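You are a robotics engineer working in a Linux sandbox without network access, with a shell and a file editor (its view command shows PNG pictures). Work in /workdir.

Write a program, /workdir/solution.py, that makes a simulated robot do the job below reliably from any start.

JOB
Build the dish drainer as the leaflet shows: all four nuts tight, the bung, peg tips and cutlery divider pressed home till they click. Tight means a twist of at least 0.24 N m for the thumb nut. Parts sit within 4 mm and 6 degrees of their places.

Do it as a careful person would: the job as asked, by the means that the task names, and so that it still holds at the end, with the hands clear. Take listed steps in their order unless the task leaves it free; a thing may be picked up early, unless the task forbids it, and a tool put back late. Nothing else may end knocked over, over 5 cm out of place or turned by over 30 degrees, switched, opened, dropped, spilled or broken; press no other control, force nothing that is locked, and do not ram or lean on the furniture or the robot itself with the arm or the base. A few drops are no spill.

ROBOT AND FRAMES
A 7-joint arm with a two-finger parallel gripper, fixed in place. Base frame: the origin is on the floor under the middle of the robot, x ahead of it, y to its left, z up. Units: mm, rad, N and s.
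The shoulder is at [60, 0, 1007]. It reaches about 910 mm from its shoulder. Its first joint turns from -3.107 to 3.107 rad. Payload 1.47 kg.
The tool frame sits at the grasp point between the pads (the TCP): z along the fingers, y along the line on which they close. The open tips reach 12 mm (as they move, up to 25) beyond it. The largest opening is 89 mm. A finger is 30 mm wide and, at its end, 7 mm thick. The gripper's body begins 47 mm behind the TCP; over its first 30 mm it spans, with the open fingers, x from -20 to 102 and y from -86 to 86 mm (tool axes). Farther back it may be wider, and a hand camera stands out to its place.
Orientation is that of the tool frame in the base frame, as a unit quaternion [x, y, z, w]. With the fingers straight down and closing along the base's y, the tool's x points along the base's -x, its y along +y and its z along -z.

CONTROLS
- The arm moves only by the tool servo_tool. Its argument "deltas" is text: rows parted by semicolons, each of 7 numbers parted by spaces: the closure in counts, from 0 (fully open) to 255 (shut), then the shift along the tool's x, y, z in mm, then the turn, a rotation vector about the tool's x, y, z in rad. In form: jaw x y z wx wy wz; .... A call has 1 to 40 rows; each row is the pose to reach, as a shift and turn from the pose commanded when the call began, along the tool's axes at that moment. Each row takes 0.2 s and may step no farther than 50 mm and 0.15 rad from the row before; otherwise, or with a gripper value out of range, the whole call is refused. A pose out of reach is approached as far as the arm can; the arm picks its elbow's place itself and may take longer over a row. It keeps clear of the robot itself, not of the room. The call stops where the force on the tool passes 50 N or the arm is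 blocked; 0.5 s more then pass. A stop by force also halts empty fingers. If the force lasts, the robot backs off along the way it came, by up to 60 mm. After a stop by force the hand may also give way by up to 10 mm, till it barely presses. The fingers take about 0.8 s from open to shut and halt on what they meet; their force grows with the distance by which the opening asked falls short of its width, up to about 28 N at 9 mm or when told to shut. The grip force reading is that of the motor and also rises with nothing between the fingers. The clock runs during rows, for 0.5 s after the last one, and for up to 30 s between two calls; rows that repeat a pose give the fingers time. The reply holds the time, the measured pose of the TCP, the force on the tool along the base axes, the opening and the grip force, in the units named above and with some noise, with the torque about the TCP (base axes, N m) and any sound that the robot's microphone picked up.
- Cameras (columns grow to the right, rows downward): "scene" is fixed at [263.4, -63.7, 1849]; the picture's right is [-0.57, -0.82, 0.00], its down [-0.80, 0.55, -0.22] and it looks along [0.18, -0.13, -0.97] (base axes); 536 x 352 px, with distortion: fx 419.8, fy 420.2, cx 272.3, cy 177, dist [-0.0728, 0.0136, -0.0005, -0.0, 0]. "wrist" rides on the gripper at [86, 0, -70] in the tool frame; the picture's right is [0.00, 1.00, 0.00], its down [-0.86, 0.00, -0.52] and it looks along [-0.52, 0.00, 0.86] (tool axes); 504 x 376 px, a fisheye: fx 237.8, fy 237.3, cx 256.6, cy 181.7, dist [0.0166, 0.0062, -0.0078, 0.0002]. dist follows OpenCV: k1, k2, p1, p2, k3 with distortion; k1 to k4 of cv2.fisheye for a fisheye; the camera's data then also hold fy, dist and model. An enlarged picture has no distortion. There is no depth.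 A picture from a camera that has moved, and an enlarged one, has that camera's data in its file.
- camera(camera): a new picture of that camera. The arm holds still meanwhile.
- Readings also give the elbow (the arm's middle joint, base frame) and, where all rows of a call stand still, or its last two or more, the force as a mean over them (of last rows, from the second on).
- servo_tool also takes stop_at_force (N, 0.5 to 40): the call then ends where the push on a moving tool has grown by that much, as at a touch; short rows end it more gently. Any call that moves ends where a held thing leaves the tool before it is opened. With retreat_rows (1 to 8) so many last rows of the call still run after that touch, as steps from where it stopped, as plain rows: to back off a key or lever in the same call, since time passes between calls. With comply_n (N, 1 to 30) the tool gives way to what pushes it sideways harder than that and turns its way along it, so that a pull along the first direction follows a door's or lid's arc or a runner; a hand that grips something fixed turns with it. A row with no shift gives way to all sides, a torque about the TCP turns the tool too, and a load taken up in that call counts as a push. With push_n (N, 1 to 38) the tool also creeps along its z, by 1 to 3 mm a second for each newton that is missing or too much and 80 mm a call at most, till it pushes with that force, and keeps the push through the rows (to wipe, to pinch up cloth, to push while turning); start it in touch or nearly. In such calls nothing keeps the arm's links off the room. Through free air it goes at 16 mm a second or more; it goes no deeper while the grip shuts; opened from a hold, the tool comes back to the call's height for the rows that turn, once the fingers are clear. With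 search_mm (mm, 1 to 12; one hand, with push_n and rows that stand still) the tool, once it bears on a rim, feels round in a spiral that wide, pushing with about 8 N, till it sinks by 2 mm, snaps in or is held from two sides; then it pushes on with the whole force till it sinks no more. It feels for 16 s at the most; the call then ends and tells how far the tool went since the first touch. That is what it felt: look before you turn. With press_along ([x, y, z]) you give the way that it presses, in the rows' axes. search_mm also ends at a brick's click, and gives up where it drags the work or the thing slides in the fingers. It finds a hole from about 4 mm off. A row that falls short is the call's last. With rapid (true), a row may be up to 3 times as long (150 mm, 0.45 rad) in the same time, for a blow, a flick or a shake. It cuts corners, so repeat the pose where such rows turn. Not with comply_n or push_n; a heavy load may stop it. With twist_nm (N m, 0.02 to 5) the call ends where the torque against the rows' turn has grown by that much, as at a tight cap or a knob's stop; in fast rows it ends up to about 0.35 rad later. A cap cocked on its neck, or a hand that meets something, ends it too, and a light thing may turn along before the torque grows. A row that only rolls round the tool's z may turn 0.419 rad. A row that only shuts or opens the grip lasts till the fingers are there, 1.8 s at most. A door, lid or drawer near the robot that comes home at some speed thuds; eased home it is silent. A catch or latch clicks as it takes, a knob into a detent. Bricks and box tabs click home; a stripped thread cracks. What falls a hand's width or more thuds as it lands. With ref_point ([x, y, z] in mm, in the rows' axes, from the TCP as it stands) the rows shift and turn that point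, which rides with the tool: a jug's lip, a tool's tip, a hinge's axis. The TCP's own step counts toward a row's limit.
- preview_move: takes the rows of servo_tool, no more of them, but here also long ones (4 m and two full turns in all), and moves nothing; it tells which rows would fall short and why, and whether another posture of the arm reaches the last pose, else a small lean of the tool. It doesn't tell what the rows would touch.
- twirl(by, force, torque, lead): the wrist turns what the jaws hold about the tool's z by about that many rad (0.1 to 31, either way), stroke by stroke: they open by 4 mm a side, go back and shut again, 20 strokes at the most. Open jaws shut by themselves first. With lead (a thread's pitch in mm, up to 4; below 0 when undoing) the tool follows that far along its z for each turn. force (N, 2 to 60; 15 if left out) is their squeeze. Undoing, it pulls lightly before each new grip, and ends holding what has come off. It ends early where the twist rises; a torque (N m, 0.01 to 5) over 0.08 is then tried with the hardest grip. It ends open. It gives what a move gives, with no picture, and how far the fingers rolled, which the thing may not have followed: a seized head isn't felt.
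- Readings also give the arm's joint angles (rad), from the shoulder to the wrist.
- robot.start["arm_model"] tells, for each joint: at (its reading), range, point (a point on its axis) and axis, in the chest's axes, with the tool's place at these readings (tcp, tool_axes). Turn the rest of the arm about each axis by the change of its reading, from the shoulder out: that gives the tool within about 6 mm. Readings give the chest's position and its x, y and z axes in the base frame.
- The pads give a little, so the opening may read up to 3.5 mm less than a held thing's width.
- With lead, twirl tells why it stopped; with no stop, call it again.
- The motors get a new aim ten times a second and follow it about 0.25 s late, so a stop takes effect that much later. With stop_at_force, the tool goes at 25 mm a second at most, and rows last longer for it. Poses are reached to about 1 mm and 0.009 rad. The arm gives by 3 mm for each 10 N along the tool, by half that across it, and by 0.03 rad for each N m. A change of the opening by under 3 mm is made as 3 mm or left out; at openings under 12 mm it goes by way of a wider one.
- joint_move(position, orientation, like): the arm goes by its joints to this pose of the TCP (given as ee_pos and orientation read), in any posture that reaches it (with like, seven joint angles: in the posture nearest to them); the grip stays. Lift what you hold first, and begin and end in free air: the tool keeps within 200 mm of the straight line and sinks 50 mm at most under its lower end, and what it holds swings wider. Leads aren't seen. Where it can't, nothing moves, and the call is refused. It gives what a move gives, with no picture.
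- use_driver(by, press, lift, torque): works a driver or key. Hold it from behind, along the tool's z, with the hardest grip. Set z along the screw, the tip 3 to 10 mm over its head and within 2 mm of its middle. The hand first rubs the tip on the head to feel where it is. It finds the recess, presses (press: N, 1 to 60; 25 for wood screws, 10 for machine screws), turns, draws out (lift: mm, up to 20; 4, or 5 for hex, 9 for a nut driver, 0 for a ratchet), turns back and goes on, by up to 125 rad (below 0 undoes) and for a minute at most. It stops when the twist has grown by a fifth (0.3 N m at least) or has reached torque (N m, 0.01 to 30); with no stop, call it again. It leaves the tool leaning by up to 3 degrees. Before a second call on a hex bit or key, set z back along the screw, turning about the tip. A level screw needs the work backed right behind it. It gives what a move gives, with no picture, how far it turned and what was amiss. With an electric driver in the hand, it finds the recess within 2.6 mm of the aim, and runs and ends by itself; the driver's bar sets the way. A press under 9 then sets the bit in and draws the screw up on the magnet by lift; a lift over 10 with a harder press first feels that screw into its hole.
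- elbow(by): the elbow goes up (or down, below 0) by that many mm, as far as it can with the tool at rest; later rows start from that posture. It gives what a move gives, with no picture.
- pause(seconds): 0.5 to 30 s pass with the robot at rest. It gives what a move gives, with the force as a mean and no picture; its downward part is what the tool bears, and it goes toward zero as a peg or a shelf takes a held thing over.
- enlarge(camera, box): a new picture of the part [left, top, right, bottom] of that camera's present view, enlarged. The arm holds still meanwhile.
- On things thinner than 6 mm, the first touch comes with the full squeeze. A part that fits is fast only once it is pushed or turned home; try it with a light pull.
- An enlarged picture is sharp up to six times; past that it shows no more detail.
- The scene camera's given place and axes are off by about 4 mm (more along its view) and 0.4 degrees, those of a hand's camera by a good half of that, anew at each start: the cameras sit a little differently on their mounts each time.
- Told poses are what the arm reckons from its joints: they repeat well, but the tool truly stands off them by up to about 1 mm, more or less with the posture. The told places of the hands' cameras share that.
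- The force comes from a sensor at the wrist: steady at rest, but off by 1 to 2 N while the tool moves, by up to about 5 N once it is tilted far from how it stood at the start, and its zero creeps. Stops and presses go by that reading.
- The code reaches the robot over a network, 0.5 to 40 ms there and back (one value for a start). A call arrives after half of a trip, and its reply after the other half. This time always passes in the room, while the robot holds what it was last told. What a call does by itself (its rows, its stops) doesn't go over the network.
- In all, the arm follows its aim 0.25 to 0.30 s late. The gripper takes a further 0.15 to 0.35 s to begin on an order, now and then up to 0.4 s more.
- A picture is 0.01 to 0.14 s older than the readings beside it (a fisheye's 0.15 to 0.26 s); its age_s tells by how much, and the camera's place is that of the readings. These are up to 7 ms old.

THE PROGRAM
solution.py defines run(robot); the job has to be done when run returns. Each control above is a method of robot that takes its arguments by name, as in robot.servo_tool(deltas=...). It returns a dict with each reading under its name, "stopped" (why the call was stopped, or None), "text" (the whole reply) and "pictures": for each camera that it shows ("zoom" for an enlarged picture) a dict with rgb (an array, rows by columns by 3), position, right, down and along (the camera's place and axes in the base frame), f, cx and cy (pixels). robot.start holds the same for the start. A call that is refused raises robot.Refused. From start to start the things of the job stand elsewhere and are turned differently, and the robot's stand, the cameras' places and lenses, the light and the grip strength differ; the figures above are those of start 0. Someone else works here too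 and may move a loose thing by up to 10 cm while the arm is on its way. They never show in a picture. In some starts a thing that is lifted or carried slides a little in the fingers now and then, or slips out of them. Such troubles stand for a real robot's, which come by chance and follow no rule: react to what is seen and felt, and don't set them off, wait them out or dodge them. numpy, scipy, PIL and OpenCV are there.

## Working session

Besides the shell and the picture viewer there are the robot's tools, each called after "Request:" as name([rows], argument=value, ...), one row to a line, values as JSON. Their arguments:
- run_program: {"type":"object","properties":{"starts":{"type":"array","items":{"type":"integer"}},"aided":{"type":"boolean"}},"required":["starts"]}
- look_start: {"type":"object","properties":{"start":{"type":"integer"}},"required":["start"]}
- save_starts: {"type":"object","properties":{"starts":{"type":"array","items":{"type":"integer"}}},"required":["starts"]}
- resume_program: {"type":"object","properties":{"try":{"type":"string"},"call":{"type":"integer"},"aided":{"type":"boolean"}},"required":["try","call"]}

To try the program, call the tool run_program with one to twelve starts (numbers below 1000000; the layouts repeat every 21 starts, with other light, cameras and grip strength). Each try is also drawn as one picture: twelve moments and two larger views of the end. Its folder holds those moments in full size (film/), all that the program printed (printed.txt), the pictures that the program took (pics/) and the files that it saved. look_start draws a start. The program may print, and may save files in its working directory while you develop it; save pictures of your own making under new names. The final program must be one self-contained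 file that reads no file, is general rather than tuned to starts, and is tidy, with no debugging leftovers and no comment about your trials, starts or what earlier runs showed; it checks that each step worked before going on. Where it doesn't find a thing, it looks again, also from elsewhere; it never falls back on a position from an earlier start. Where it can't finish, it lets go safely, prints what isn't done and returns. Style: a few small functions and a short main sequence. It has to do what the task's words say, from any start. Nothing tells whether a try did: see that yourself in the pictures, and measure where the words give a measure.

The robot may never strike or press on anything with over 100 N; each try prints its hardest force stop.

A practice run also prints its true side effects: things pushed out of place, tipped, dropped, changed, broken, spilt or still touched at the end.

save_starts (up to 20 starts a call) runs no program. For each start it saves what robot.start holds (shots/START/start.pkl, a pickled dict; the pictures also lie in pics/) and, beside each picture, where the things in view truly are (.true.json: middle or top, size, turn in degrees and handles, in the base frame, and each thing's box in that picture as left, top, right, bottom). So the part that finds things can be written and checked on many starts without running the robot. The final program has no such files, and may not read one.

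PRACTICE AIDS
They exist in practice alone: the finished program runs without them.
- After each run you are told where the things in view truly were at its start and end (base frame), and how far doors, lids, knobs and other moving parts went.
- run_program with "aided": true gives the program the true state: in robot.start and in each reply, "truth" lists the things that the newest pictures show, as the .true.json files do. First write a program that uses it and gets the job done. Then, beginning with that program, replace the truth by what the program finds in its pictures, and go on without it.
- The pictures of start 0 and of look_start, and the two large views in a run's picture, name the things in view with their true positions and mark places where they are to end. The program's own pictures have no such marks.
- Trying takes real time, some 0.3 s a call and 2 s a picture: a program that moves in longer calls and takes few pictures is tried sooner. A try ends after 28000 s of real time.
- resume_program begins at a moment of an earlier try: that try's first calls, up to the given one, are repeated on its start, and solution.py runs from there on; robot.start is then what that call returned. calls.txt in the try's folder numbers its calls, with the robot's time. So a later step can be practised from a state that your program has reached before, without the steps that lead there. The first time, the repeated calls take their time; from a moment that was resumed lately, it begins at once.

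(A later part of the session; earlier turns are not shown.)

```bash
cd /workdir && cp backup/solution_056_clean.py solution.py && cat src/g_pick.py
```

```text
# ---------------------------------------------------------------- picking


def opening(part):
    kind = part.kind
    if part.cramped:
        return np.ptp(kind.shape.cloud[:, 1]) + 6
    return kind.width + {HOOP: 7, RAIL: 8, BUNG: 22}.get(kind, 16)


def pinch(kind, yaw, pitch, roll=0.0, aside=None):
    """The tool's pose for a grip over the origin, with the lowest corner of the fingers at its height."""
    if aside is None:
        aside = 0 if kind.long else np.clip(25 * pitch, -8, 8)
    height = (15 - abs(aside)) * abs(np.sin(pitch)) + 7 * np.cos(pitch) + (kind.width / 2 + 7) * abs(roll)
    return shift(z=height) @ downward(yaw, pitch, roll) @ shift(aside, 0, 7 - tips_beyond(kind.width))


def yaws_along(part, stride):
    """Headings of the hand at every so many steps from a lying part's axis; all of them if it is on end."""
    axis = part.pose[:3, 0 if part.kind.long else 2]
    return np.arctan2(axis[1], axis[0]) + YAWS[::1 if abs(axis[2]) > 0.97 else stride]


def grasps(part):
    """The tool poses, in the frame of a part's stance, at which it can be gripped, each with its drawback."""
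    kind = part.kind
    spots, yaws = [(0, shift(z=kind.tips))], YAWS[::12 if kind.long else 1]
    rolls = (0, -0.12, 0.12, -0.24, 0.24) if kind is HOOP else (0,)
    if kind is RAIL:
        faces = [shift(z=kind.tips)] + [kind.middle @ turn(x=way * np.pi / 2) for way in (1, -1) if part.fallen]
        spots = [((x / 22) ** 2, shift(x) @ face) for x in range(-108, 109, 36) for face in faces]
    elif part.fallen:
        heights, (x, y, z) = part.cloud[:, 2], apply(part.pose, (0, 0, kind.grip))
        spots = [(0, inv(part.pose) @ shift(x, y, max(heights.min() + 1.5, z - 9, min(heights.max() - 45, z))))]
        yaws, rolls = yaws_along(part, 12), rolls[:3]
    elif kind is HOOP:
        spots.append((2, shift(z=kind.tips + 12)))
    return [(drawback, spot @ pinch(kind, yaw, pitch, roll)) for drawback, spot in spots
            for yaw in yaws for pitch in PITCHES for roll in rolls]


def tight_grasps(part):
    """Shallow grips and those with the corners of the fingers: on a small part also from end to end, on a rail
    also near its ends."""
    kind = part.kind
    middle = inv(part.pose) @ shift(*(part.pose @ kind.middle)[:3, 3])
    spots = [(abs(x) / 10 + 12 / depth, shift(x) @ middle @ shift(z=-depth))
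             for x in ((-118, 0, 118) if kind is RAIL else (0,)) for depth in (6.5, 3.5, 1)]
    return [(drawback + abs(aside) / 4, spot @ pinch(kind, yaw, pitch, aside=aside))
            for drawback, spot in spots for yaw in yaws_along(part, 6 if kind.size < 20 else 12)
            for pitch, aside in itertools.product(PITCHES, (-12, 0, 12)) if pitch * aside >= 0]


def stance(part):
    """The pose that a part takes between the fingers; in the holder it may lean a little."""
    return part.pose if part.fallen else upright(part.pose, part.kind.tips + 20)


def best_seat(kind, seat, room, period, *holds):
    """The least effort with which a part can be held in a seat by some grasps, and the seat turned to suit."""
    seats = [frame(turn(z=yaw)[:3, :3] @ seat[:3, :3], seat[:3, 3]) for yaw in YAWS[::int(period / 0.26) or 1]]
    return min(((sum(room.effort(seat @ grasp, kind.width + 7) for grasp in holds), seat) for seat in seats), key=first)


def lies(kind, grasp):
    """How a held part may be put down, with the drawbacks: upright, tilted and left to settle, on its side if it
    is upside down, or just as it hangs."""
    plain = [(0, SAME), (100, frame((downward(0) @ inv(grasp))[:3, :3], 0))]
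    if kind.long:
        return plain + [(30, turn(x=roll)) for roll in (0.73, -0.73) if kind is RAIL]
    across = turn(z=np.pi / 2 - np.arctan2(grasp[1, 1], grasp[0, 1]))
    tilts = [(10, 0.3)] * int(kind.top < 30) + [(30, np.pi / 2)] * int(grasp[2, 2] > 0.3)
    return plain + [(drawback, turn(y=way * tilt) @ across) for drawback, tilt in tilts for way in (1, -1)]


@functools.lru_cache(1)
def free_places(bench, kind, room):
    """Where a part may be put down: in the holder, or on the most open table at some distances from the robot."""
    footprints = [thing.footprint for thing in bench.things()]
    line = np.outer(np.linspace(-1, 1, 7) if kind.long else [0], (kind.size, 0, 0))

    def openness(place):
        gaps = [min(depth_in(bench.edge, point) - 50, *(-depth_in(other, point) for other in footprints))
                for point in apply(place, line)]
        return min(*gaps, 110) - 0.03 * apart(place, bench.arm.aim)

    rays = [shift(*SHOULDER[:2], room.level) @ turn(z=azimuth) for azimuth in np.arange(-1.6, 1.6, 0.06)]
    places = [max((ray @ shift(radius) @ turn(z=yaw) for ray in rays), key=openness)
              for radius in (330, 400, 470, 540, 610) for yaw in (0, np.pi / 2)[:1 + kind.long]]
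    return ([(0, bench.holder.pose @ slot) for suited, slot in SLOTS if suited is kind]
            + [((110 - openness(place)) / 8, place) for place in places if openness(place) > 0])


def best_rest(bench, kind, grasp, room):
    """The least effort with which a part can be put down, and its pose there. One that is left lying is turned
    so that it can be taken again from the side of its top."""
    options = [(np.inf, None)]
    for (crowding, place), (drawback, lie) in itertools.product(free_places(bench, kind, room), lies(kind, grasp)):
        rest, in_holder = kind.resting(place @ lie, place[2, 3]), place[2, 3] > bench.level + 2
        gap = max(2 - room.headroom(rest @ grasp, hand_blocks(kind.width + 7)), 0)  # the fingers are down first
        if gap > 12 or (in_holder and lie is not SAME):
            continue
        holds = [grasp]
        if lean(rest) > 0.35 and not kind.long:
            later = [hold for _, hold in grasps(Thing(kind, shift(z=-gap) @ rest, fallen=True))]
            holds.append(min(later, key=lambda hold: abs(hold[2, 2] + 0.78)))
        cost, rest = best_seat(kind, shift(z=gap) @ rest, room, np.pi * kind.long, *holds)
        points = apply(rest, kind.shape.cloud)
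        if room.tree.query(points[points[:, 2] > bench.level + 30 * in_holder - 1])[0].min() > 6:
            topples = kind is HOOP and not in_holder and lie is SAME
            options.append((cost + crowding + drawback + 2 * gap + 150 * topples, shift(z=-gap) @ rest))
    return min(options, key=first)


def onward(bench, part, seat, grasp, room):
    """The least effort with which a part goes on from a grasp; a fallen one may be put down once more."""
    direct = best_seat(part.kind, seat, room, part.kind.period, grasp)[0]
    return min(direct, 30 + best_rest(bench, part.kind, grasp, room)[0]) if part.fallen and direct > 30 else direct


def best_grasp(bench, part, seat):
    """The effort and the grasp that suit both a part's place and its seat."""
    kind, room = part.kind, bench.room(part)
    options = sorted(((drawback + room.effort(stance(part) @ grasp, opening(part)), grasp)
                      for drawback, grasp in (tight_grasps if part.cramped else grasps)(part)), key=first)
    best, later = options[0] if part.cramped else (np.inf, None), {}
    for cost, grasp in options:
        if cost < best[0]:
            key = tuple((grasp.ravel() if kind.period else grasp[2, :3]).round(1))
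            if key not in later:
                later[key] = onward(bench, part, seat, grasp, room)
            best = min(best, (cost + later[key], grasp), key=first)
    if best[0] == np.inf and part.fallen and not part.cramped:
        part.cramped = True
        return best_grasp(bench, part, seat)
    return best[0] + part.doubt - 200 * part.fallen + apart(part.pose, seat) / 100 * (kind in LOOSE), best[1]


def forget(bench, part):
    bench.loose.remove(part)
    bench.lost, bench.bumps = part.pose, []


def choose(bench, step):
    """The part that is to be taken for a step, and its grasp."""
    seat = bench.base.pose @ step.seat
    options = [best_grasp(bench, part, seat) + (part,) for part in bench.loose if part.kind is step.kind]
    if not options:
        raise Trouble(f"no {step.kind.name} is to be seen")
    cost, grasp, part = min(options, key=first)
    if cost == np.inf and not part.fallen and part.kind in LOOSE:
        part.fallen = True
        return choose(bench, step)
    part.doubt += 0.5
    if cost == np.inf or part.doubt > 4:
        forget(bench, part)
        raise Trouble(f"the {step.kind.name} is out of reach or hemmed in")
    return part, grasp


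def review(bench, part):
    """Looks down on a part and its surroundings, and finds again what has been moved."""
    view = bench.arm.look()
    if part.kind not in LOOSE and not part.fallen and bench.holder.overlies(part.pose):
        if not sight_fixture(bench, bench.holder, view):
            refind(bench, bench.holder)
    for gone in take_stock(bench, [view], part.pose[:3, 3], 240):
        if bench.lacking(gone.kind):
            bench.lost = gone.pose
            search(bench, gone.kind)


def sight(bench, part):
    """Looks closely at a loose part and corrects its pose; False if it is not there."""
    arm, top = bench.arm, part.cloud[part.cloud[:, 2] > part.cloud[:, 2].max() - 45]
    view = arm.look() if part.kind is RAIL else arm.zoom(top, 16)
    return confirm(bench, [view], part, 0.45 if part.fallen else 0.55)


def clearing(part):
    """How far the fingers must rise from their grip to be clear of a part."""
    return np.ptp(part.cloud[:, 2]).clip(max=45) + 10 if part.fallen else part.kind.top - part.kind.tips + 10


def draw_aside(bench, hoop, grasp):
    """With the fingertips on either side of a hoop in the holder, tilts it off its neighbour and goes on down."""
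    arm, foot = bench.arm, upright(hoop.pose, 0)
    sides = [np.sign((inv(foot) @ other.pose)[1, 3]) for other in bench.loose if 20 < apart(other.pose, foot) < 45]
    hoop.pose = foot @ turn(x=0.045 * sum(sides))
    goal = stance(hoop) @ grasp
    return all(arm.move(shift(z=z) @ goal, 5, stop_at_force=8) for z in (arm.tool[2, 3] - goal[2, 3] + 1, 0))


def approach(bench, step):
    """Brings the open hand round a part for a step, in a grasp that also suits its seat."""
    kind, arm = step.kind, bench.arm
    part, grasp = choose(bench, step)
    height = max(SAFE - kind.tips * (not part.fallen), clearing(part) + 25)
    bench.travel(within_reach(shift(z=height) @ part.pose @ grasp, 635), opening(part))
    review(bench, part)
    part, grasp = choose(bench, step)
    over = clearing(part)
    bench.travel(shift(z=over) @ stance(part) @ grasp, opening(part))
    if not sight(bench, part):
        forget(bench, part)
        bench.doubted.append(part)
        raise Trouble(f"the {kind.name} is not as it was")
    arm.settle(shift(z=over - 5) @ stance(part) @ grasp)
    down = not arm.halted and arm.lift(5 - over, 5, stop_at_force=8)
    if not down and not (kind is HOOP and not part.fallen and draw_aside(bench, part, grasp)):
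        bench.bumps.append(apply(arm.fingertips, np.outer((1, -1), (0, arm.width / 2 + 6, 0))))
        raise Trouble(f"the fingers met something on their way to the {kind.name}")
    return part


def centred(kind, pose, width):
    """The pose, in the tool's frame, into which the fingers push a part as they shut to a width."""
    axis, point = pose[:3, 0 if kind.long else 2], apply(pose, (0, 0, kind.grip))
    goal = axis * (1, 0, 1)
    if kind is RAIL or abs(axis[1]) > 0.7:  # it is taken by two flat faces
        axis, point = pose[:3, 1 if kind is RAIL and width > 21 else 2], (pose @ kind.middle)[:3, 3]
        goal = np.array([0, np.copysign(1, axis[1]), 0])
    return shift(point[0], 0, point[2]) @ onto(axis, goal) @ shift(*-point) @ pose


def fetch(bench, step):
    """Takes a part for a step and lifts it clear."""
    kind, arm = step.kind, bench.arm
    if bench.lacking(kind):
        search(bench, kind)
    part = approach(bench, step)
    arm.grip(0)
    if not kind.thinnest - 5 < arm.width < opening(part) - 4:
        arm.grip(opening(part))
        raise Trouble(f"the fingers missed the {kind.name}")
    pose = centred(kind, inv(arm.tool) @ part.pose, arm.width)
    if not part.fallen and lean(arm.tool @ pose) > 1:
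        part.pose, part.fallen = kind.resting(arm.tool @ pose, bench.level), True
        arm.grip(opening(part))
        raise Trouble(f"the {kind.name} lies on its side")
    bench.loose.remove(part)
    bench.taken, bench.held = part, Thing(kind, pose, cramped=part.cramped)
    arm.lift(24, 8)
    bench.check_hold()
    if part.fallen or kind is RAIL:
        sight_held(bench)


def squeezed(held, width):
    """The shape of a soft part in the fingers."""
    across = held.pose[1, :3]
    pressed = frame(np.eye(3) - max(1 - (width + 0.3) / held.kind.width, 0) * np.outer(across, across), 0)
    return Shape(held.kind.shape.placed(pressed), held.kind.shape.step)


def sight_held(bench):
    """Looks at the part in the fingers and corrects its pose, also after it has slid or swung."""
    held, arm = bench.held, bench.arm
    arm.rest()
    bench.check_hold()
    kind, expected = held.kind, arm.tool @ held.pose
    shape = squeezed(held, arm.width) if kind is TIP else kind.shape
    views = [arm.look() if kind is RAIL else arm.zoom(apply(expected, kind.shape.cloud), 12)]
    about = shift(*apply(expected, (0, 0, kind.grip))) @ downward(heading(arm.tool))
    plane, roll = about[:3, [0, 2]].T, 0.1 if kind is HOOP else 0.008
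    slip, sways = 25 if kind is CUP else 16, np.arange(-5, 6) * 0.06 if kind is HOOP else (0,)

    def swung(count):
        return [about @ turn(sway, 0.06 * k) @ inv(about) @ expected
                for sway in sways for k in range(-count, count + 1)]

    fits = [fit(views, shape, expected, (0.7, 0.2, 0.3, roll, 0.015, 0.01), 1.5, about, plane=plane),
            fit(views, shape, expected, (0, 0.2, 6, roll, 0.015, 0.01), slip, about, plane=plane[1:]),
            fit(views, shape, expected, (1.5, 0.2, 6, roll, 0.15, 0.01), slip, about, swung(4), plane)]
    if max(fits, key=first)[0] < 0.5:
        score, pose = fit([arm.look()] + views, shape, expected, (20, 0.2, 20, roll, 1, 0.01), 2 * slip, about,
                          swung(26), plane)
        fits += [(score, pose)] * int(score > 0.55)
    score, pose = max(((score - 0.04 * freedom, pose) for freedom, (score, pose) in enumerate(fits)), key=first)
    held.doubt = float(score < 0.3)
    if not held.doubt:
        held.pose = inv(arm.tool) @ pose
```

```bash
cd /workdir && cat src/h_place.py
```

```text
# ---------------------------------------------------------------- placing

LEAD, FREE_RUN = 1.25, 18.2  # the nuts' pitch (mm), and how far they spin before they near the rail (rad)
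TIGHT, TIGHT_ENOUGH = 0.33, 0.28  # N m
# How a long part is offered after each miss: shifted or turned in the way that the camera judges worst.
OFFERS = {RAIL: [turn(z=angle) for angle in (0, 0, 0.009, -0.009)], HOOP: [shift(x) for x in (0, 0, 2, -2, 0, 4, -4)]}


class Missed(Trouble):
    """The held part did not find its way in."""


def bring(bench, step):
    """Carries the held part over its place on the base; gives its seat, turned to suit the hand."""
    held, base = bench.held, bench.base
    for again in range(3):
        cost, seat = best_seat(step.kind, base.pose @ step.seat, bench.room(), step.kind.period, inv(held.pose))
        if cost == np.inf:
            set_down(bench)
            raise Trouble(f"the {step.kind.name} does not go in as it is held")
        local = inv(base.pose) @ seat
        bench.carry(shift(z=step.entry + 22) @ seat @ inv(held.pose))
        if sight_fixture(bench, base, bench.arm.look()) or (again and step.host):
            return base.pose @ local
        sight_held(bench)
        refind(bench, base)
    raise Trouble("the base does not show clearly")


def sight_seat(bench, step, seat):
    """The pose of a seat, from a close look at what the part goes onto."""
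    if step.host is None:
        return seat
    rim = step.host.cloud[step.host.cloud[:, 2] > step.entry - 6]
    view = bench.arm.zoom(apply(seat, rim[np.abs(rim[:, :2]).max(1) < 60]), 8).behind(bench.carried()[0].solids)
    sway = 0.02 * (step.kind is TIP)
    score, pose = fit([view], step.host, seat, (3, 3, 0, sway, sway, 0.01 * (step.kind is HOOP)), 5 if sway else 3)
    if score < 0.3:
        raise Trouble(f"the seat of the {step.kind.name} does not show clearly")
    return upright(pose, step.entry)


def line_up(bench, step, seat):
    """Looks at the held part and at its seat from just above it; gives the seat as seen."""
    held, arm = bench.held, bench.arm
    hover = shift(z=step.entry + 20) @ seat @ inv(held.pose)
    back = -24 * to_polar(hover)[5] * unit(hover[:3, 0] * (1, 1, 0))
    arm.follow(plumb(arm.aim[2, 3], shift(*back) @ hover), stop_at_force=8)
    before = held.pose
    sight_held(bench)
    if differ(before, held.pose, 5, 0.05):
        raise Trouble(f"the {step.kind.name} has moved in the fingers")
    return sight_seat(bench, step, seat)


def on_both_studs(arm):
    """Lowers a rail over the ends of its studs; False if one of them bears it up."""
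    before = np.array(arm.now["torque"])
    return arm.lift(-8, 2, stop_at_force=6) and abs((arm.now["torque"] - before) @ arm.tool[:3, 1]) < 0.13


def insert(bench, step, seat, misses):
    """Lowers the held part into its host; after misses it offers a long part anew and feels round with others."""
    kind, arm, offers = step.kind, bench.arm, OFFERS.get(step.kind, [SAME])
    goal = seat @ offers[misses % len(offers)] @ inv(bench.held.pose)
    caught = step.entry - {RAIL: 5, HOOP: 2 if misses else 5}.get(kind, 1.2)  # below this the chamfers lead it

    def height():
        return arm.tool[2, 3] - goal[2, 3]

    arm.settle(shift(z=step.entry + 4) @ goal)
    if kind is not RAIL or on_both_studs(arm):
        arm.lift(-height() - 8, 2, stop_at_force=6)
        if step.entered < height() < caught:
            arm.lift(-height() - 8, 2, stop_at_force=14)
        elif height() > step.entered and misses and not kind.long:
            arm.rows([np.zeros(6)] * 3, push_n=10, search_mm=4, press_along=list(-arm.tool[2, :3]))
    bench.check_hold()
    if not -6 < height() < step.entered:
        drawn_out = arm.lift(step.entry + 10 - height(), 3, stop_at_force=12 if height() > step.entry - 5 else 7)
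        bench.check_hold()
        if drawn_out or height() > step.entry - 5:
            raise Missed(f"the {kind.name} did not go in")


def press(arm, force, depth):
    """Pushes straight down until there is a click, the force is reached or the hand has sunk this deep."""
    start, zero = arm.tool[:3, 3], np.array(arm.now["force"])
    heard, push = len(arm.sounds), np.zeros(3)
    while len(arm.sounds) == heard and push[2] < force and arm.tool[2, 3] > start[2] - depth:
        across = 0.7 * (start - arm.tool[:3, 3] + 0.25 * push)[:2]
        if not arm.move(shift(*across, -np.clip(0.5 * (force + 3 - push[2]), 2, 7)) @ arm.aim, 3):
            break
        push = arm.now["force"] - zero
    arm.move(frame(arm.aim[:3, :3], np.r_[start[:2], arm.tool[2, 3]]), 10)


def release(bench):
    part, bench.held = bench.held, None
    bench.arm.grip(min(bench.arm.width + 11.5, opening(part)))


def step_back(arm, part):
    if abs(arm.tool[2, 1]) > 0.3:
        arm.move(arm.aim @ shift(z=-30), 15)
    arm.lift(clearing(part) + 8, 15)


def press_from_above(bench, part, pose, force):
    """Presses a part that stands at a pose in its seat with the shut fingertips."""
    arm, room = bench.arm, bench.room(part)
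    head = shift(*apply(pose, (0, 0, part.kind.top)))
    tools = [head @ downward(yaw, pitch) @ shift(z=-tips_beyond(0))
             for yaw in heading(pose) + np.arange(12) * np.pi / 6 for pitch in (0, 0.15, 0.3)]
    tool = min(tools, key=lambda pose: room.effort(pose, 0))
    bench.travel(shift(z=45) @ tool, 0)
    arm.settle(shift(z=12) @ tool)
    arm.lift(-20, 2, stop_at_force=4)
    press(arm, force, 8 if part.kind in CLICKING else 30)
    arm.lift(30, 15)


def free_sweep(bench, part, tool):
    """The range of the wrist's turn, about its present one, in which the hand clears everything."""
    polar, room = to_polar(tool), bench.room(part)
    blocks = [block for block in hand_blocks(part.kind.width + 11) + [CAMERA] if block.high[2] < 0]
    ends = []
    for way in (-0.1, 0.1):
        end = polar[3]
        while abs(end + way) < 2.5 or way * end < 0:
            if room.gaps(from_polar(np.r_[polar[:3], end + way, 0, 0, 0]), blocks).min() < 6:
                break
            end += way
        ends.append(end)
    return ends


def final_twist(arm, zero):
    """Turns the gripped nut in small steps; gives the greatest twist that it took."""
    most = 0.0
    for k in range(24):
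        arm.roll(0.036)
        most = max(most, arm.now["torque"][2] - zero)
        if most > TIGHT or (k > 7 and most < 0.1):
            break
    return most


def tighten(bench, part, seat):
    """Spins a nut down its stud, stroke by stroke, and turns it until the twist shows it tight; False if not."""
    arm, spun, snug, twist = bench.arm, 0.0, False, 0.0
    arm.move(shift(*seat[:3, 3]) @ shift(z=NUT.tips + 4 + tips_beyond(NUT.width)) @ downward(heading(arm.aim)))
    low, high = free_sweep(bench, part, arm.aim)
    for _ in range(30):
        back = low - to_polar(arm.aim)[3]
        arm.roll(max(back, -1.0) if snug else back)
        if snug:
            arm.rest()
        zero, before = arm.now["torque"][2], to_polar(arm.aim)[3]
        arm.grip(0)
        gripped = arm.width > NUT.width - 5
        if gripped and snug:
            twist = final_twist(arm, zero)
            snug = twist > 0.1
        elif gripped and spun < FREE_RUN - 0.05:
            snug = not arm.roll(min(high - low, FREE_RUN - spun), lead=LEAD, twist_nm=0.2)
        elif gripped:
            snug = not arm.roll(min(high - low, 2.0), 0.05, LEAD * (spun < 22), twist_nm=0.13)
        spun += to_polar(arm.tool)[3] - before
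        arm.grip(NUT.width + 11)
        if twist > TIGHT_ENOUGH or not gripped:
            break
    return twist > TIGHT_ENOUGH


def inspect(bench, part):
    """The pose of a part in its seat, as seen from here or else from higher up; None if it is not there."""
    kind, arm, seat = part.kind, bench.arm, bench.base.pose @ part.pose
    sway = 0.04 if kind in (HOOP, PEG) else 0.015
    spread = (0.4, 0.4, 6, sway, sway, 0.02 * bool(kind.period))
    guesses = [seat @ turn(x=angle) for angle in ((-0.05, 0, 0.05) if kind is HOOP else (0,))]
    for reach in (8, 30):
        view = arm.look() if kind is RAIL else arm.zoom(apply(seat, kind.shape.cloud), 2 + reach)
        score, pose = fit([view.behind(bench.covers(part))], kind.shape, seat, spread, reach, guesses=guesses,
                          plane=np.array([UP, arm.tool[:3, 1]]))
        if score > 0.5:
            return pose
        bench.travel(within_reach(shift(z=50) @ arm.aim, 635))
        if not sight_fixture(bench, bench.base, arm.look()):
            refind(bench, bench.base)
        seat = bench.base.pose @ part.pose
    return None


def secure(bench, part, heard):
    """Sees to it that a part which has been let go in its seat is down, and tight or clicked where it must be."""
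    kind, arm, seat = part.kind, bench.arm, bench.base.pose @ part.pose
    tight = kind is not NUT or tighten(bench, part, seat)
    step_back(arm, part)
    for attempt in range(4):
        pose = inspect(bench, part)
        if pose is None:
            bench.built.remove(part)
            bench.lost = seat
            raise Trouble(f"the {kind.name} is not in its place")
        down = pose[2, 3] - seat[2, 3] < 3
        if down and tight and (kind not in CLICKING or "snap" in arm.sounds[heard:]):
            return
        if kind is NUT:
            tight = tighten(bench, part, seat)
            step_back(arm, part)
        elif attempt < 3:
            press_from_above(bench, part, pose, 44 if kind in CLICKING else 20)
    raise Trouble(f"the {kind.name} does not go home")


def place(bench, step, misses):
    """Sets the held part in its seat and lets it go."""
    arm, heard = bench.arm, len(bench.arm.sounds)
    seat = line_up(bench, step, bring(bench, step))
    insert(bench, step, seat, misses)
    if step.kind in CLICKING and "snap" not in arm.sounds[heard:]:
        press(arm, 40, step.entered + 3)
    bench.built.append(Thing(step.kind, inv(bench.base.pose) @ seat))
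    release(bench)


def set_down(bench):
    """Puts the held part down in a free place."""
    held, arm = bench.held, bench.arm
    sight_held(bench)
    cost, rest = best_rest(bench, held.kind, inv(held.pose), bench.room())
    if cost == np.inf:
        raise Trouble(f"there is no place for the {held.kind.name} as it is held")
    bench.carry(shift(z=LOW) @ rest @ inv(held.pose))
    sight_held(bench)
    arm.settle(shift(z=22) @ rest @ inv(held.pose))
    arm.lift(-32, 2, stop_at_force=4)
    release(bench)
    part = Thing(held.kind, rest, fallen=lean(rest) > 0.35)
    if part.fallen:
        bench.lost = rest @ part.kind.middle
    else:
        part.pose = part.kind.resting(upright(rest, 0), bench.level) if part.kind in LOOSE else rest
        bench.loose.append(part)
    step_back(arm, part)


# ---------------------------------------------------------------- the job

def prepare(bench):
    for _ in range(3):
        try:
            survey(bench)
            return calibrate(bench)
        except Trouble as trouble:
            print("looking again:", trouble)
    raise Trouble("the table could not be surveyed")


def build(bench, step):
    """Does one step of the leaflet, trying again after a mishap."""
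    count, misses, bench.bumps, bench.doubted = len(bench.built), 0, [], []
    for _ in range(20):
        try:
            if len(bench.built) == count:
                bench.unwind()
                if not bench.held:
                    fetch(bench, step)
                if bench.held.cramped or (misses == 4 and step.kind in LOOSE):
                    misses = 0
                    set_down(bench)
                    continue
                heard = len(bench.arm.sounds)
                place(bench, step, misses)
            return secure(bench, bench.built[-1], heard)
        except Trouble as trouble:
            print("trying again:", trouble)
            misses += isinstance(trouble, Missed)
    raise Trouble(f"the {step.kind.name} could not be fitted")


def withdraw(bench):
    """Puts down whatever is held and takes the hand clear."""
    for _ in range(3):
        try:
            bench.unwind()
            if bench.held:
                set_down(bench)
            return overhead(bench, bearing(bench.arm.aim[:3, 3]), 460, 340)
        except Trouble as trouble:
            print("the hand is not clear:", trouble)


def run(robot):
    bench, done = Bench(robot), 0
    try:
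        prepare(bench)
        for step in PLAN:
            build(bench, step)
            done += 1
    except Trouble as trouble:
        print(f"stopped: {trouble}; not done:", ", ".join(step.kind.name for step in PLAN[done:]))
    withdraw(bench)
```

```bash
cd /workdir && cmp solution.py backup/solution_056_clean.py && echo clean && cat dev/nutr.py && sed -n 1,60p dev/cal8.py && cat dev/mk.sh && ls dev runs | head -150; nproc
```

```text
clean
import sys; sys.argv=['x']; __name__='m'
exec(open('dev/cal8.py').read())
import collections
items=[]
for f in sorted(glob.glob('runs/046*/out.txt')+glob.glob('runs/051*/out.txt')):
    seen=set()
    for l in open(f):
        m=re.match(r'\[(\d+) \d+\]\s+fit sight_held NUT \[(\d+)\]',l)
        if m and m.group(1) not in seen:
            seen.add(m.group(1)); items.append(f[:-7]+'fits/%03d.pkl'%int(m.group(2)))
print(len(items))
for R in (12.85,12.7,12.55):
    shape=Shape([Turned((5.7, 0), (8.8, 0), (8.8, 4.2), (R, 4.2), (R, 16.1), (4.2, 16.1),(4.2, 1.5))], 0.8)
    res=[]
    for p in items:
        views,_,expected,_=load(p); tool=views[0].covers[0][1]
        about = shift(*apply(expected, (0, 0, NUT.grip))) @ downward(heading(tool)); plane=about[:3,[0,2]].T; roll=0.008
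        sw=[about @ turn(0, 0.06 * k) @ inv(about) @ expected for k in range(-4,5)]
        fits = [fit(views, shape, expected, (0.7, 0.2, 0.3, roll, 0.015, 0.01), 1.5, about, plane=plane),
            fit(views, shape, expected, (0, 0.2, 6, roll, 0.015, 0.01), 16, about, plane=plane[1:]),
            fit(views, shape, expected, (1.5, 0.2, 6, roll, 0.15, 0.01), 16, about, sw, plane)]
        k=int(np.argmax([s-0.04*i for i,(s,_) in enumerate(fits)]))
        d0=apply(inv(about),apply(fits[0][1],(0,0,NUT.grip)))
        res.append((fits[2][1][2,3]-expected[2,3],fits[2][0]-fits[0][0],fits[0][0],k,d0[0],'111' in p))
    a=np.array(res)
    print(R,'free dz',np.percentile(a[:,0],[5,25,50,75,95]).round(2),'gain',np.percentile(a[:,1],[50,75,95,100])*100,'score %.3f'%a[:,2].mean(),'picked',collections.Counter(a[:,3]),'dx %.2f %.2f'%(a[:,4].mean(),a[:,4].std()),'in111',a[a[:,5]>0,3])
import glob,re,pickle,sys,time
exec(''.join(open(f).read() for f in sorted(glob.glob('src/*.py'))))
np.set_printoptions(precision=1,suppress=True,linewidth=150)
def load(path):
    vs,name,exp,pose,last=pickle.load(open(path,'rb')); out=[]
    tool=frame(Rotation.from_quat(last['orientation']).as_matrix(),last['ee_pos'])
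    for d in vs:
        v=View.__new__(View); v.rgb,v.focal,v.centre,v.lens,v.pose=d['rgb'],d['focal'],d['centre'],d['lens'],d['pose']
        v.eye=v.pose[:3,3]; v.size=np.array(v.rgb.shape[1::-1]); v.cache={}; v.covers=[(b,tool) for b in hand_blocks(last['grip_width'])]; out.append(v)
    return out,name,exp,pose
if __name__=='__main__':
    rng=np.random.default_rng(0); res={'old':[],'new':[]}; T=0
    for d in sorted(glob.glob('runs/046_start*')):
        ids=[int(m) for m in re.findall(r'fit calibrate BASE \[(\d+)\]',open(d+'/out.txt').read())][:4]
        for i in ids:
            views,_,exp,pose=load('%s/fits/%03d.pkl'%(d,i))
            new=lambda e:fit(views,BASE.shape,e,(20,20,15,0.02,0.02,0.1),22,guesses=[shift(z=z)@e for z in range(-16,17,4)])
            s0,ref=new(exp)
            if '101' in d: print(d,i,'%.2f'%s0,ref[:3,3])
            for k in range(4):
                e=shift(*(rng.normal(size=3)*(7,7,8)).clip(-16,16))@upright(ref,0)@turn(z=rng.normal()*0.008)
                for tag,f in (('old',lambda e:fit(views,BASE.shape,e,(20,20,10,0.02,0.02,0.1),14)),('new',new)):
                    t=time.process_time(); s,p=f(e); res[tag].append((np.linalg.norm(p[:3,3]-ref[:3,3]),s0-s,time.process_time()-t))
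    for tag,r in res.items():
        r=np.array(r); print(tag,len(r),'bad',(r[:,0]>1.5).sum(),'max %.1f'%r[:,0].max(),'time %.2f'%r[:,2].mean())
#!/bin/bash
# usage: mk.sh [experiment file]  (dev build with hooks)
cd /workdir; cat src/*.py $1 dev/hooks.py > solution.py; python3 -m py_compile solution.py && rm -rf __pycache__
dev:
around.sh
base.py
bias.py
cal.py
cal1.py
cal2.py
cal3.py
cal4.py
cal5.py
cal6.py
cal7.py
cal8.py
chk.py
chk2.py
col.py
e1.py
e10.py
e2.py
e3.py
e4.py
e5.py
e6.py
e7.py
e8.py
e9.py
ed.py
ev.sh
fk.py
held.py
hooks.py
lib0.py
ltile.py
m_scene0.png
m_scene1.png
m_scene2.png
m_wrist0.png
m_wrist1.png
m_wrist2.png
mk.sh
mont.py
nutr.py
old
plan.py
scores.py
show.sh
st.py
stats.py
sum.py
sv.py
t.png
t1.py
t2.png
t2.py
t3.png
t3.py
tile.py
tipfit.py
x1.pkl
x1.py
x2.pkl
x2.py
x3.py
x7.py
x_common.py
yaw.py

runs:
002_start1
003_start7
005_start7
006_start11
007_start11
008_start11
009_start1
010_start1
011_start1
012_start1
013_start1
014_start1
015_start2
015_start3
016_start2
017_start3
018_start0
018_start4
018_start5
018_start6
018_start7
018_start8
019_start8
020_start10
020_start12
020_start13
020_start14
020_start15
020_start16
020_start17
020_start18
020_start5
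020_start7
020_start8
020_start9
021_start16
022_start1
022_start10
022_start11
022_start16
022_start17
022_start19
022_start2
022_start20
022_start3
022_start5
022_start7
022_start9
023_start20
024_start20
025_start21
025_start23
025_start26
025_start33
026_start20
027_start42
027_start46
027_start48
027_start50
027_start52
027_start54
027_start55
027_start56
027_start57
027_start59
027_start60
027_start62
028_start42
028_start43
028_start44
028_start45
028_start46
028_start47
028_start54
028_start56
028_start57
028_start59
029_start54
030_start1
030_start10
030_start11
030_start13
2
```

```bash
cd /workdir && cat src/b_view.py src/c_kit.py
```

```text
# ---------------------------------------------------------------- pictures and fitting

TONES = np.float32([[1 / 3, 1 / 3, 1 / 3], [0.8, 0, -0.8], [-0.6, 1.2, -0.6]])  # brightness and two hues


class View:
    """A picture with its camera's pose, and the placed solids that block its sight."""

    def __init__(self, picture, pose, covers=()):
        self.rgb, self.pose, self.eye, self.covers = picture["rgb"], pose, pose[:3, 3], list(covers)
        self.focal = np.array([picture["f"], picture.get("fy", picture["f"])])
        self.lens = np.r_[picture["dist"][::-1], 1] if picture.get("model") == "fisheye" else None
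        self.centre = np.array([picture["cx"], picture["cy"]]) - (0 if self.lens is None else 0.5)
        self.size = np.array(self.rgb.shape[1::-1])
        self.cache = {}

    def behind(self, covers):
        view = copy.copy(self)
        view.covers = self.covers + list(covers)
        return view

    def reduced(self, factor):
        view = copy.copy(self)
        view.rgb = cv2.resize(self.rgb, None, fx=factor, fy=factor, interpolation=cv2.INTER_AREA)
        view.focal, view.centre = self.focal * factor, (self.centre + 0.5) * factor - 0.5
        view.size, view.cache = np.array(view.rgb.shape[1::-1]), {}
        return view

    def project(self, points):
        p = apply(inv(self.pose), points)
        out = np.hypot(p[..., :1], p[..., 1:2]) + 1e-9
        if self.lens is None:
            r = np.minimum(out / np.maximum(p[..., 2:], 1e-3), 50)
        else:
            angle = np.arctan2(out, p[..., 2:])
            r = angle * np.polyval(self.lens, np.minimum(angle, 1.3) ** 2)
        return p[..., :2] / out * r * self.focal + self.centre

    def shows(self, points, margin=3):
        """Which points lie in the picture and are not covered."""
        points = np.atleast_2d(points)
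        pixels = self.project(points)
        seen = ((pixels >= margin) & (pixels < self.size - 1 - margin)).all(1)
        if self.lens is not None:
            seen &= np.linalg.norm(pixels - self.centre, axis=1) < self.size[0] / 2 - 6
        for solid, at in self.covers:
            seen[seen] = ~solid.hides(apply(inv(at), self.eye), apply(inv(at), points[seen]))
        return seen

    def scale(self, point):
        """Pixels per mm at a point."""
        across = unit(np.cross(point - self.eye, self.pose[:3, 1]))
        return float(np.linalg.norm(self.project(point + across) - self.project(point)))

    def smooth(self, blur):
        if blur not in self.cache:
            self.cache[blur] = cv2.GaussianBlur(self.rgb.astype(np.float32), (0, 0), blur) + 12
        return self.cache[blur]

    def edges(self, blur):
        """Edge directions as doubled angles; length 1 at a clear edge, 0 where there is none."""
        if ("edges", blur) not in self.cache:
            dy, dx = np.gradient(np.log(self.smooth(blur)) @ TONES.T * blur, axis=(0, 1))
            power = (dx * dx + dy * dy).sum(2)
            floor = 0.012 ** 2 + 2 * np.median(power)
            self.cache["edges", blur] = ((dx + 1j * dy) ** 2).sum(2) / (power + floor)
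        return self.cache["edges", blur]


def told_pose(picture):
    axes = np.array([picture["right"], picture["down"], picture["along"]]).T
    return frame(Rotation.from_matrix(axes).as_matrix(), picture["position"])


def sample(image, pixels):
    pixels = pixels.astype(np.float32)
    return cv2.remap(image, pixels[..., 0], pixels[..., 1], cv2.INTER_LINEAR, borderMode=cv2.BORDER_REPLICATE)


def seen_outline(view, shape, pose):
    outline = shape.outline(apply(inv(pose), view.eye))
    seen = view.behind(shape.placed(pose)).shows(apply(pose, outline[0]))
    return [column[seen] for column in outline]


def drawn(view, pose, points, ways):
    """Where outline points fall in a picture, and the outline's normals there."""
    pixels = view.project(apply(pose, points))
    way = unit(view.project(apply(pose, points + 0.1 * ways)) - pixels)
    return pixels, np.c_[way[:, 1], -way[:, 0]]


def agreement(view, pixels, normals, blur):
    """How well an outline lies on the picture's edges: 1 at best."""
    at = np.round(pixels).astype(int)
    inside = ((at >= 0) & (at < view.size)).all(-1)
    at = np.clip(at, 0, view.size - 1)
    doubled = (normals[:, 0] - 1j * normals[:, 1]) ** 2
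    return ((view.edges(blur)[at[..., 1], at[..., 0]] * doubled).real * inside).mean(-1)


def match(views, shape, pose):
    """How well the shape at this pose agrees with the pictures: about 0.7 if it is there, 0 if not."""
    total, count = 0.0, 0
    for view in views:
        points, ways, _ = seen_outline(view, shape, pose)
        if len(points):
            total += len(points) * agreement(view, *drawn(view, pose, points, ways), 1.4)
            count += len(points)
    return total / max(count, 30)


def slide(view, shape, pose, reach, plane):
    """The best score and pose within reach (mm) of a pose, moving along the one or two rows of plane."""
    points, ways, _ = seen_outline(view, shape, pose)
    if len(points) < 12:
        return -1.0, pose
    thin = slice(None, None, 1 + len(points) // 400)
    pixels, normals = drawn(view, pose, points[thin], ways[thin])
    gain = np.array([view.project(apply(pose, points[thin]) + axis) - pixels for axis in plane])
    scale = np.median(np.linalg.norm(gain, axis=2).max(0))
    pace = float(np.clip(np.round(reach * scale / 20), 1, 4))
    count = np.ceil(reach * scale / pace)
    line = np.arange(-count, count + 1) * pace / scale
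    moves = np.stack(np.meshgrid(*[line] * len(plane)), -1).reshape(-1, len(plane))
    moves = moves[np.linalg.norm(moves, axis=1) <= reach]
    scores = agreement(view, pixels + np.tensordot(moves, gain, 1), normals, 1.0 + 0.5 * pace)
    return scores.max(), shift(*(moves[scores.argmax()] @ plane)) @ pose


def nearest_edges(view, pixels, normals, rim, span):
    """For each outline pixel: how far along its normal an edge lies, and how clear it is (0 to 1)."""
    line = np.arange(-span - 1, span + 1.01, 0.5)
    colours = sample(view.smooth(1.0), pixels[:, None] + normals[:, None] * line[:, None])
    tones = colours / colours.mean(1, keepdims=True) @ TONES.T
    change = tones[:, 2:] - tones[:, :-2]
    reddening = colours[:, 2:] - colours[:, :-2]
    reddening = (reddening[..., 0] - 0.75 * reddening[..., 2]) / colours.mean((1, 2))[:, None]
    slope = np.where(rim[:, None], np.maximum(reddening - 0.03, 0), np.linalg.norm(change, axis=2))
    left, mid, right = slope[:, :-2], slope[:, 1:-1], slope[:, 2:]
    clear = mid ** 2 / (mid ** 2 + 0.025 ** 2) * ((mid >= left) & (mid > right))
    best = np.arange(len(mid)), (clear * np.exp(-(line[2:-2] / span) ** 2)).argmax(1)
    bend = np.minimum((left - 2 * mid + right)[best], -1e-6)
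    return line[2:-2][best[1]] + np.clip(0.25 * (left - right)[best] / bend, -0.25, 0.25), clear[best]


def refine(views, shape, pose, expected, spread, about, spans=(8, 6, 5, 4, 3, 2.5, 2, 2)):
    """Pulls a pose onto the pictures' edges. It may differ from `expected` by about `spread`
    (three shifts and three turns, in the frame `about`)."""
    spread = np.maximum(spread, 1e-5)
    twist = to_twist(inv(about) @ pose @ inv(expected) @ about)
    for k, span in enumerate(spans):
        if k % 3 == 0:
            outlines = [[view] + seen_outline(view, shape, pose) for view in views]
        rows, gaps, weights = [], [], []
        for view, points, ways, rim in outlines:
            if len(points) < 6:
                continue
            pixels, normals = drawn(view, pose, points, ways)
            gap, clear = nearest_edges(view, pixels, normals, rim, span)
            places = apply(pose, points)
            gain = np.stack([((view.project(places + 0.1 * axis) - pixels) * normals).sum(1) * 10
                             for axis in about[:3, :3].T], 1)
            rows.append(np.c_[gain, np.cross(apply(inv(about), places) - twist[:3], gain)])
            gaps.append(gap)
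            weights.append(clear * np.where(rim, 3, 1))
        if not rows:
            break
        rows, gaps, weights = np.vstack(rows), np.concatenate(gaps), np.concatenate(weights)
        weights *= 60 / max(len(gaps), 60)
        step = np.zeros(6)
        for _ in range(4):
            weight = weights / (1 + ((gaps - rows @ step) / (0.35 * span)) ** 2)
            step = np.linalg.solve(rows.T @ (rows * weight[:, None]) + np.diag(spread ** -2.0),
                                   rows.T @ (gaps * weight) - twist / spread ** 2)
        twist = twist + step
        pose = about @ from_twist(twist) @ inv(about) @ expected
    return pose


def fit(views, shape, expected, spread, reach, about=None, guesses=None, plane=np.eye(3)[:2]):
    """The score and pose of a shape near where it is expected: each guess is slid over the first
    picture, and the best are refined on all."""
    about = expected if about is None else about
    slid = [slide(views[0], shape, guess, reach, plane) for guess in guesses or [expected]]
    slid.sort(key=first, reverse=True)
    poses = [refine(views, shape, pose, expected, spread, about) for _, pose in slid[:2]]
    return max(((match(views, shape, pose), pose) for pose in poses), key=first)


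# ---------------------------------------------------------------- the kit (z from each thing's underside)

@dataclass(eq=False)
class Kind:
    name: str
    shape: Shape
    marks: list  # (tone, points, weight): where its colour is to be seen, and where not
    period: float = 0.0  # the turn after which it looks the same; 0 if it is round
    width: float = 0.0  # where it is gripped
    tips: float = 0.0  # the height of the fingertips on it
    grip: float = 0.0  # the height at which the pads bear on it

    @property
    def tone(self):
        return self.marks[0][0]

    @property
    def top(self):
        return self.shape.cloud[:, 2].max()

    @property
    def thinnest(self):
        return min(self.width, self.top)

    @property
    def middle(self):
        """The middle of its coloured part."""
        return shift(z=self.grip if self is HOOP else self.top / 2)

    @property
    def size(self):
        return np.linalg.norm(apply(inv(self.middle), self.shape.cloud), axis=1).max()

    @property
    def long(self):
        return self.period == np.pi

    def resting(self, pose, level):
        """The pose, raised or lowered until the thing touches a level."""
        return shift(z=level - apply(pose, self.shape.cloud)[:, 2].min()) @ pose


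def rounded(x, y, radius, z):
    """A rectangle with round corners, from its half sides."""
    angle = (np.linspace(0, 1, 7) + np.arange(4)[:, None]).ravel() * np.pi / 2
    corner = np.repeat([(1, 1), (-1, 1), (-1, -1), (1, -1)], 7, axis=0) * (x - radius, y - radius)
    path = np.c_[corner + radius * np.c_[np.cos(angle), np.sin(angle)], 0 * angle + z]
    return np.r_[path, path[:1]]


def patch(tone, z, inner, outer):
    """Marks for a colour that is seen on one loop (half sides and corner radius) and not on a wider one."""
    return [(tone, along(rounded(*loop, z), 4)[0], weight) for loop, weight in ((inner, 1.0), (outer, -1.0))]


def strip(tone, left, right, y, z, weight):
    return tone, along([(left, y, z), (right, y, z)], 4)[0], weight


def tube(bore, mouth, outer, top):
    return Turned((bore, FLOOR), (outer, FLOOR), (outer, top), (mouth, top), (bore, top - mouth + bore))


def hoop_shape():
    bend = np.linspace(0, np.pi / 2, 8)
    corner = np.c_[23 + 22 * np.cos(bend), 0 * bend, 73 + 22 * np.sin(bend)]
    wire = Wire(np.r_[[(45, 0, 14)], corner, [(19, 0, 95)]], 2.9)
    foot = Turned((0, 0), (2.5, 0), (3.5, 1), (3.5, 14), (0, 14))
    sleeve = Turned((0, -19), (4.6, -19), (6.1, -17), (6.1, 17), (4.6, 19), (0, 19))
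    return Shape([wire, (wire, turn(z=np.pi)), (foot, shift(45)), (foot, shift(-45)),
                  (sleeve, shift(z=95) @ turn(y=np.pi / 2))], 1.5)


FLOOR = 13.0
STUDS = [(x, y) for y in (12, -78) for x in (-120, 120)]
SOCKETS = [(x, 75) for x in (-118, -46, 26)]
RING, DRAIN = (106, 75), (18, -33)
HOLES = (-72, -36, 0, 36, 72)
STUD = Turned((0, FLOOR), (4, FLOOR), (4, 39.5), (3, 42), (0, 42))
STUD_END = Turned((0, 0), (4, 0), (4, 8.5), (3, 11), (0, 11))
RING_TUBE, DRAIN_TUBE, SOCKET_TUBE = tube(29.3, 31.4, 33.5, 22), tube(8.7, 10.3, 15, 20), tube(7.3, 8.9, 13, 35)
BAR = Block((-21.4, -1.5, 2), (21.4, 1.5, 16))

BASE = Kind("base", Shape([Rim(rounded(153.2, 113.2, 14.7, 18.2), 1.8), (RING_TUBE, shift(*RING)),
                           (DRAIN_TUBE, shift(*DRAIN))] + [(STUD, shift(*at)) for at in STUDS]
                          + [(SOCKET_TUBE, shift(*at)) for at in SOCKETS], 1.5),
            patch("white", 18, (145, 105, 10), (165, 125, 20)), np.pi)
LEAFLET = Kind("leaflet", Shape([(Block((-210, 0, -1), (210, 300, 1)), turn(x=np.pi / 3))], 6),
               [strip("white", -200, 200, 0.58 * z, z, 0.3) for z in (12, 80, 150)]
               + [strip("table", -200, 200, -10, 0, 0.5), strip("table", -200, 200, 46, 80, -0.5)]
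               + [strip("white", x, x + 20, 0.58 * z, z, -0.15) for x in (-240, 220) for z in (12, 80)], 2 * np.pi)
HOLDER = Kind("holder", Shape([Block((-95, -95, 0), (95, 95, 20))], 3),
              patch("brown", 20, (87, 87, 4), (106, 106, 4)), np.pi / 2)
BUNG = Kind("bung", Shape([Turned((0, 0), (7.25, 0), (8.5, 1.5), (8.5, 6), (13, 6), (13, 9), (6, 9), (7.5, 24), (6, 26),
                                  (0, 26))], 0.8),
            patch("black", 12, (7, 7, 7), (23, 23, 23)), width=15, tips=10, grip=20)
RAIL = Kind("rail", Shape([Block((-135, -12, 0), (135, 12, 18), [(x, 4) for x in HOLES + (-120, 120)])], 3),
            patch("bamboo", 16, (128, 7, 2), (146, 22, 2)), np.pi, width=24, tips=3.5, grip=11)
NUT = Kind("nut", Shape([Turned((5.7, 0), (8.8, 0), (8.8, 4.2), (12.7, 4.2), (12.7, 16.1), (4.2, 16.1),
                                (4.2, 1.5))], 0.8),
           patch("amber", 14, (8.5, 8.5, 8.5), (22, 22, 22)), width=25.7, tips=3.5, grip=11.5)
HOOP = Kind("hoop", hoop_shape(), [strip("teal", -15, 15, 0, 95, 1)], np.pi, width=12.2, tips=72, grip=95)
PEG = Kind("peg", Shape([Turned((0, 0), (6, 0), (7, 1), (7, 105), (5, 105), (5, 113.5), (3.7, 115), (0, 115))], 1),
           patch("bamboo", 110, (3, 3, 3), (15, 15, 15)), width=14, tips=78, grip=86)
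TIP = Kind("tip", Shape([Turned((0, 10), (5, 10), (5, 0), (10.4, 0), (10.4, 10.5), (9.4, 16.8), (5.5, 20.9),
                                (0, 20.9))], 0.8),
           patch("teal", 12, (6, 6, 6), (21, 21, 21)), width=21, tips=2.5, grip=10.5)
CUP = Kind("cup", Shape([Turned((0, 0), (28.3, 0), (28.3, 100), (25.7, 100), (25.7, 3), (0, 3))], 2),
           patch("teal", 98, (25, 25, 25), (38, 38, 38)) + [("teal", circle(22, 4, 4)[0], 0.3)],
           width=56.6, tips=68, grip=76)
DIVIDER = Kind("divider", Shape([Turned((21.4, 0), (24.5, 0), (24.5, 6.7), (29, 6.7), (29, 16.8), (21.4, 16.8)),
                                 BAR, (BAR, turn(z=np.pi / 2))], 1.5),
               patch("white", 15, (25, 25, 25), (39, 39, 39)), np.pi / 2, width=58, tips=7, grip=12)

LOOSE = (RAIL, CUP, DIVIDER, NUT, BUNG, TIP)  # what lies on the table, the largest first
SLOTS = [(HOOP, shift(x, -25, 4) @ turn(z=np.pi / 2)) for x in HOLES] + [(PEG, shift(x, 75, 4)) for x in (-60, 0, 60)]


@dataclass(eq=False)
class Step:
    kind: Kind
    seat: np.ndarray  # in the base's frame
    host: Shape  # what the part goes onto, in the seat's frame
    entry: float  # the height over the seat at which it can first meet its host
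    entered: float  # below this height it has found its way in


def host(solids, z, step=0.8):
    return Shape([(solid, shift(z=z) @ at) for solid, at in Shape(solids, step).solids], step)


RAIL_PAIR = [(Block((-135, -12, 0), (135, 12, 18), [(0, 4)]), shift(x) @ turn(z=np.pi / 2)) for x in (-45, 45)]
PLAN = ([Step(BUNG, shift(*DRAIN, 14), host([DRAIN_TUBE], -14), 6, 4.5)]
        + [Step(RAIL, shift(0, y, FLOOR), None, 29, 4) for y in (12, -78)]
        + [Step(NUT, shift(*at, 31), host([STUD_END], 0), 11, 7) for at in STUDS]
        + [Step(HOOP, shift(x, -33, FLOOR) @ turn(z=np.pi / 2), host(RAIL_PAIR, 0, 2), 18, 4) for x in HOLES]
        + [Step(PEG, shift(*at, FLOOR), host([SOCKET_TUBE], -FLOOR), 22, 4) for at in SOCKETS]
        + [Step(TIP, shift(*at, 118), host(PEG.shape.solids, -105), 10, 8.5) for at in SOCKETS]
        + [Step(CUP, shift(*RING, FLOOR), host([RING_TUBE], -FLOOR, 1.5), 9, 3.5),
           Step(DIVIDER, shift(*RING, 106.3), host(CUP.shape.solids, -93.3, 1.5), 6.7, 4)])
CLICKING = (BUNG, TIP, DIVIDER)
```

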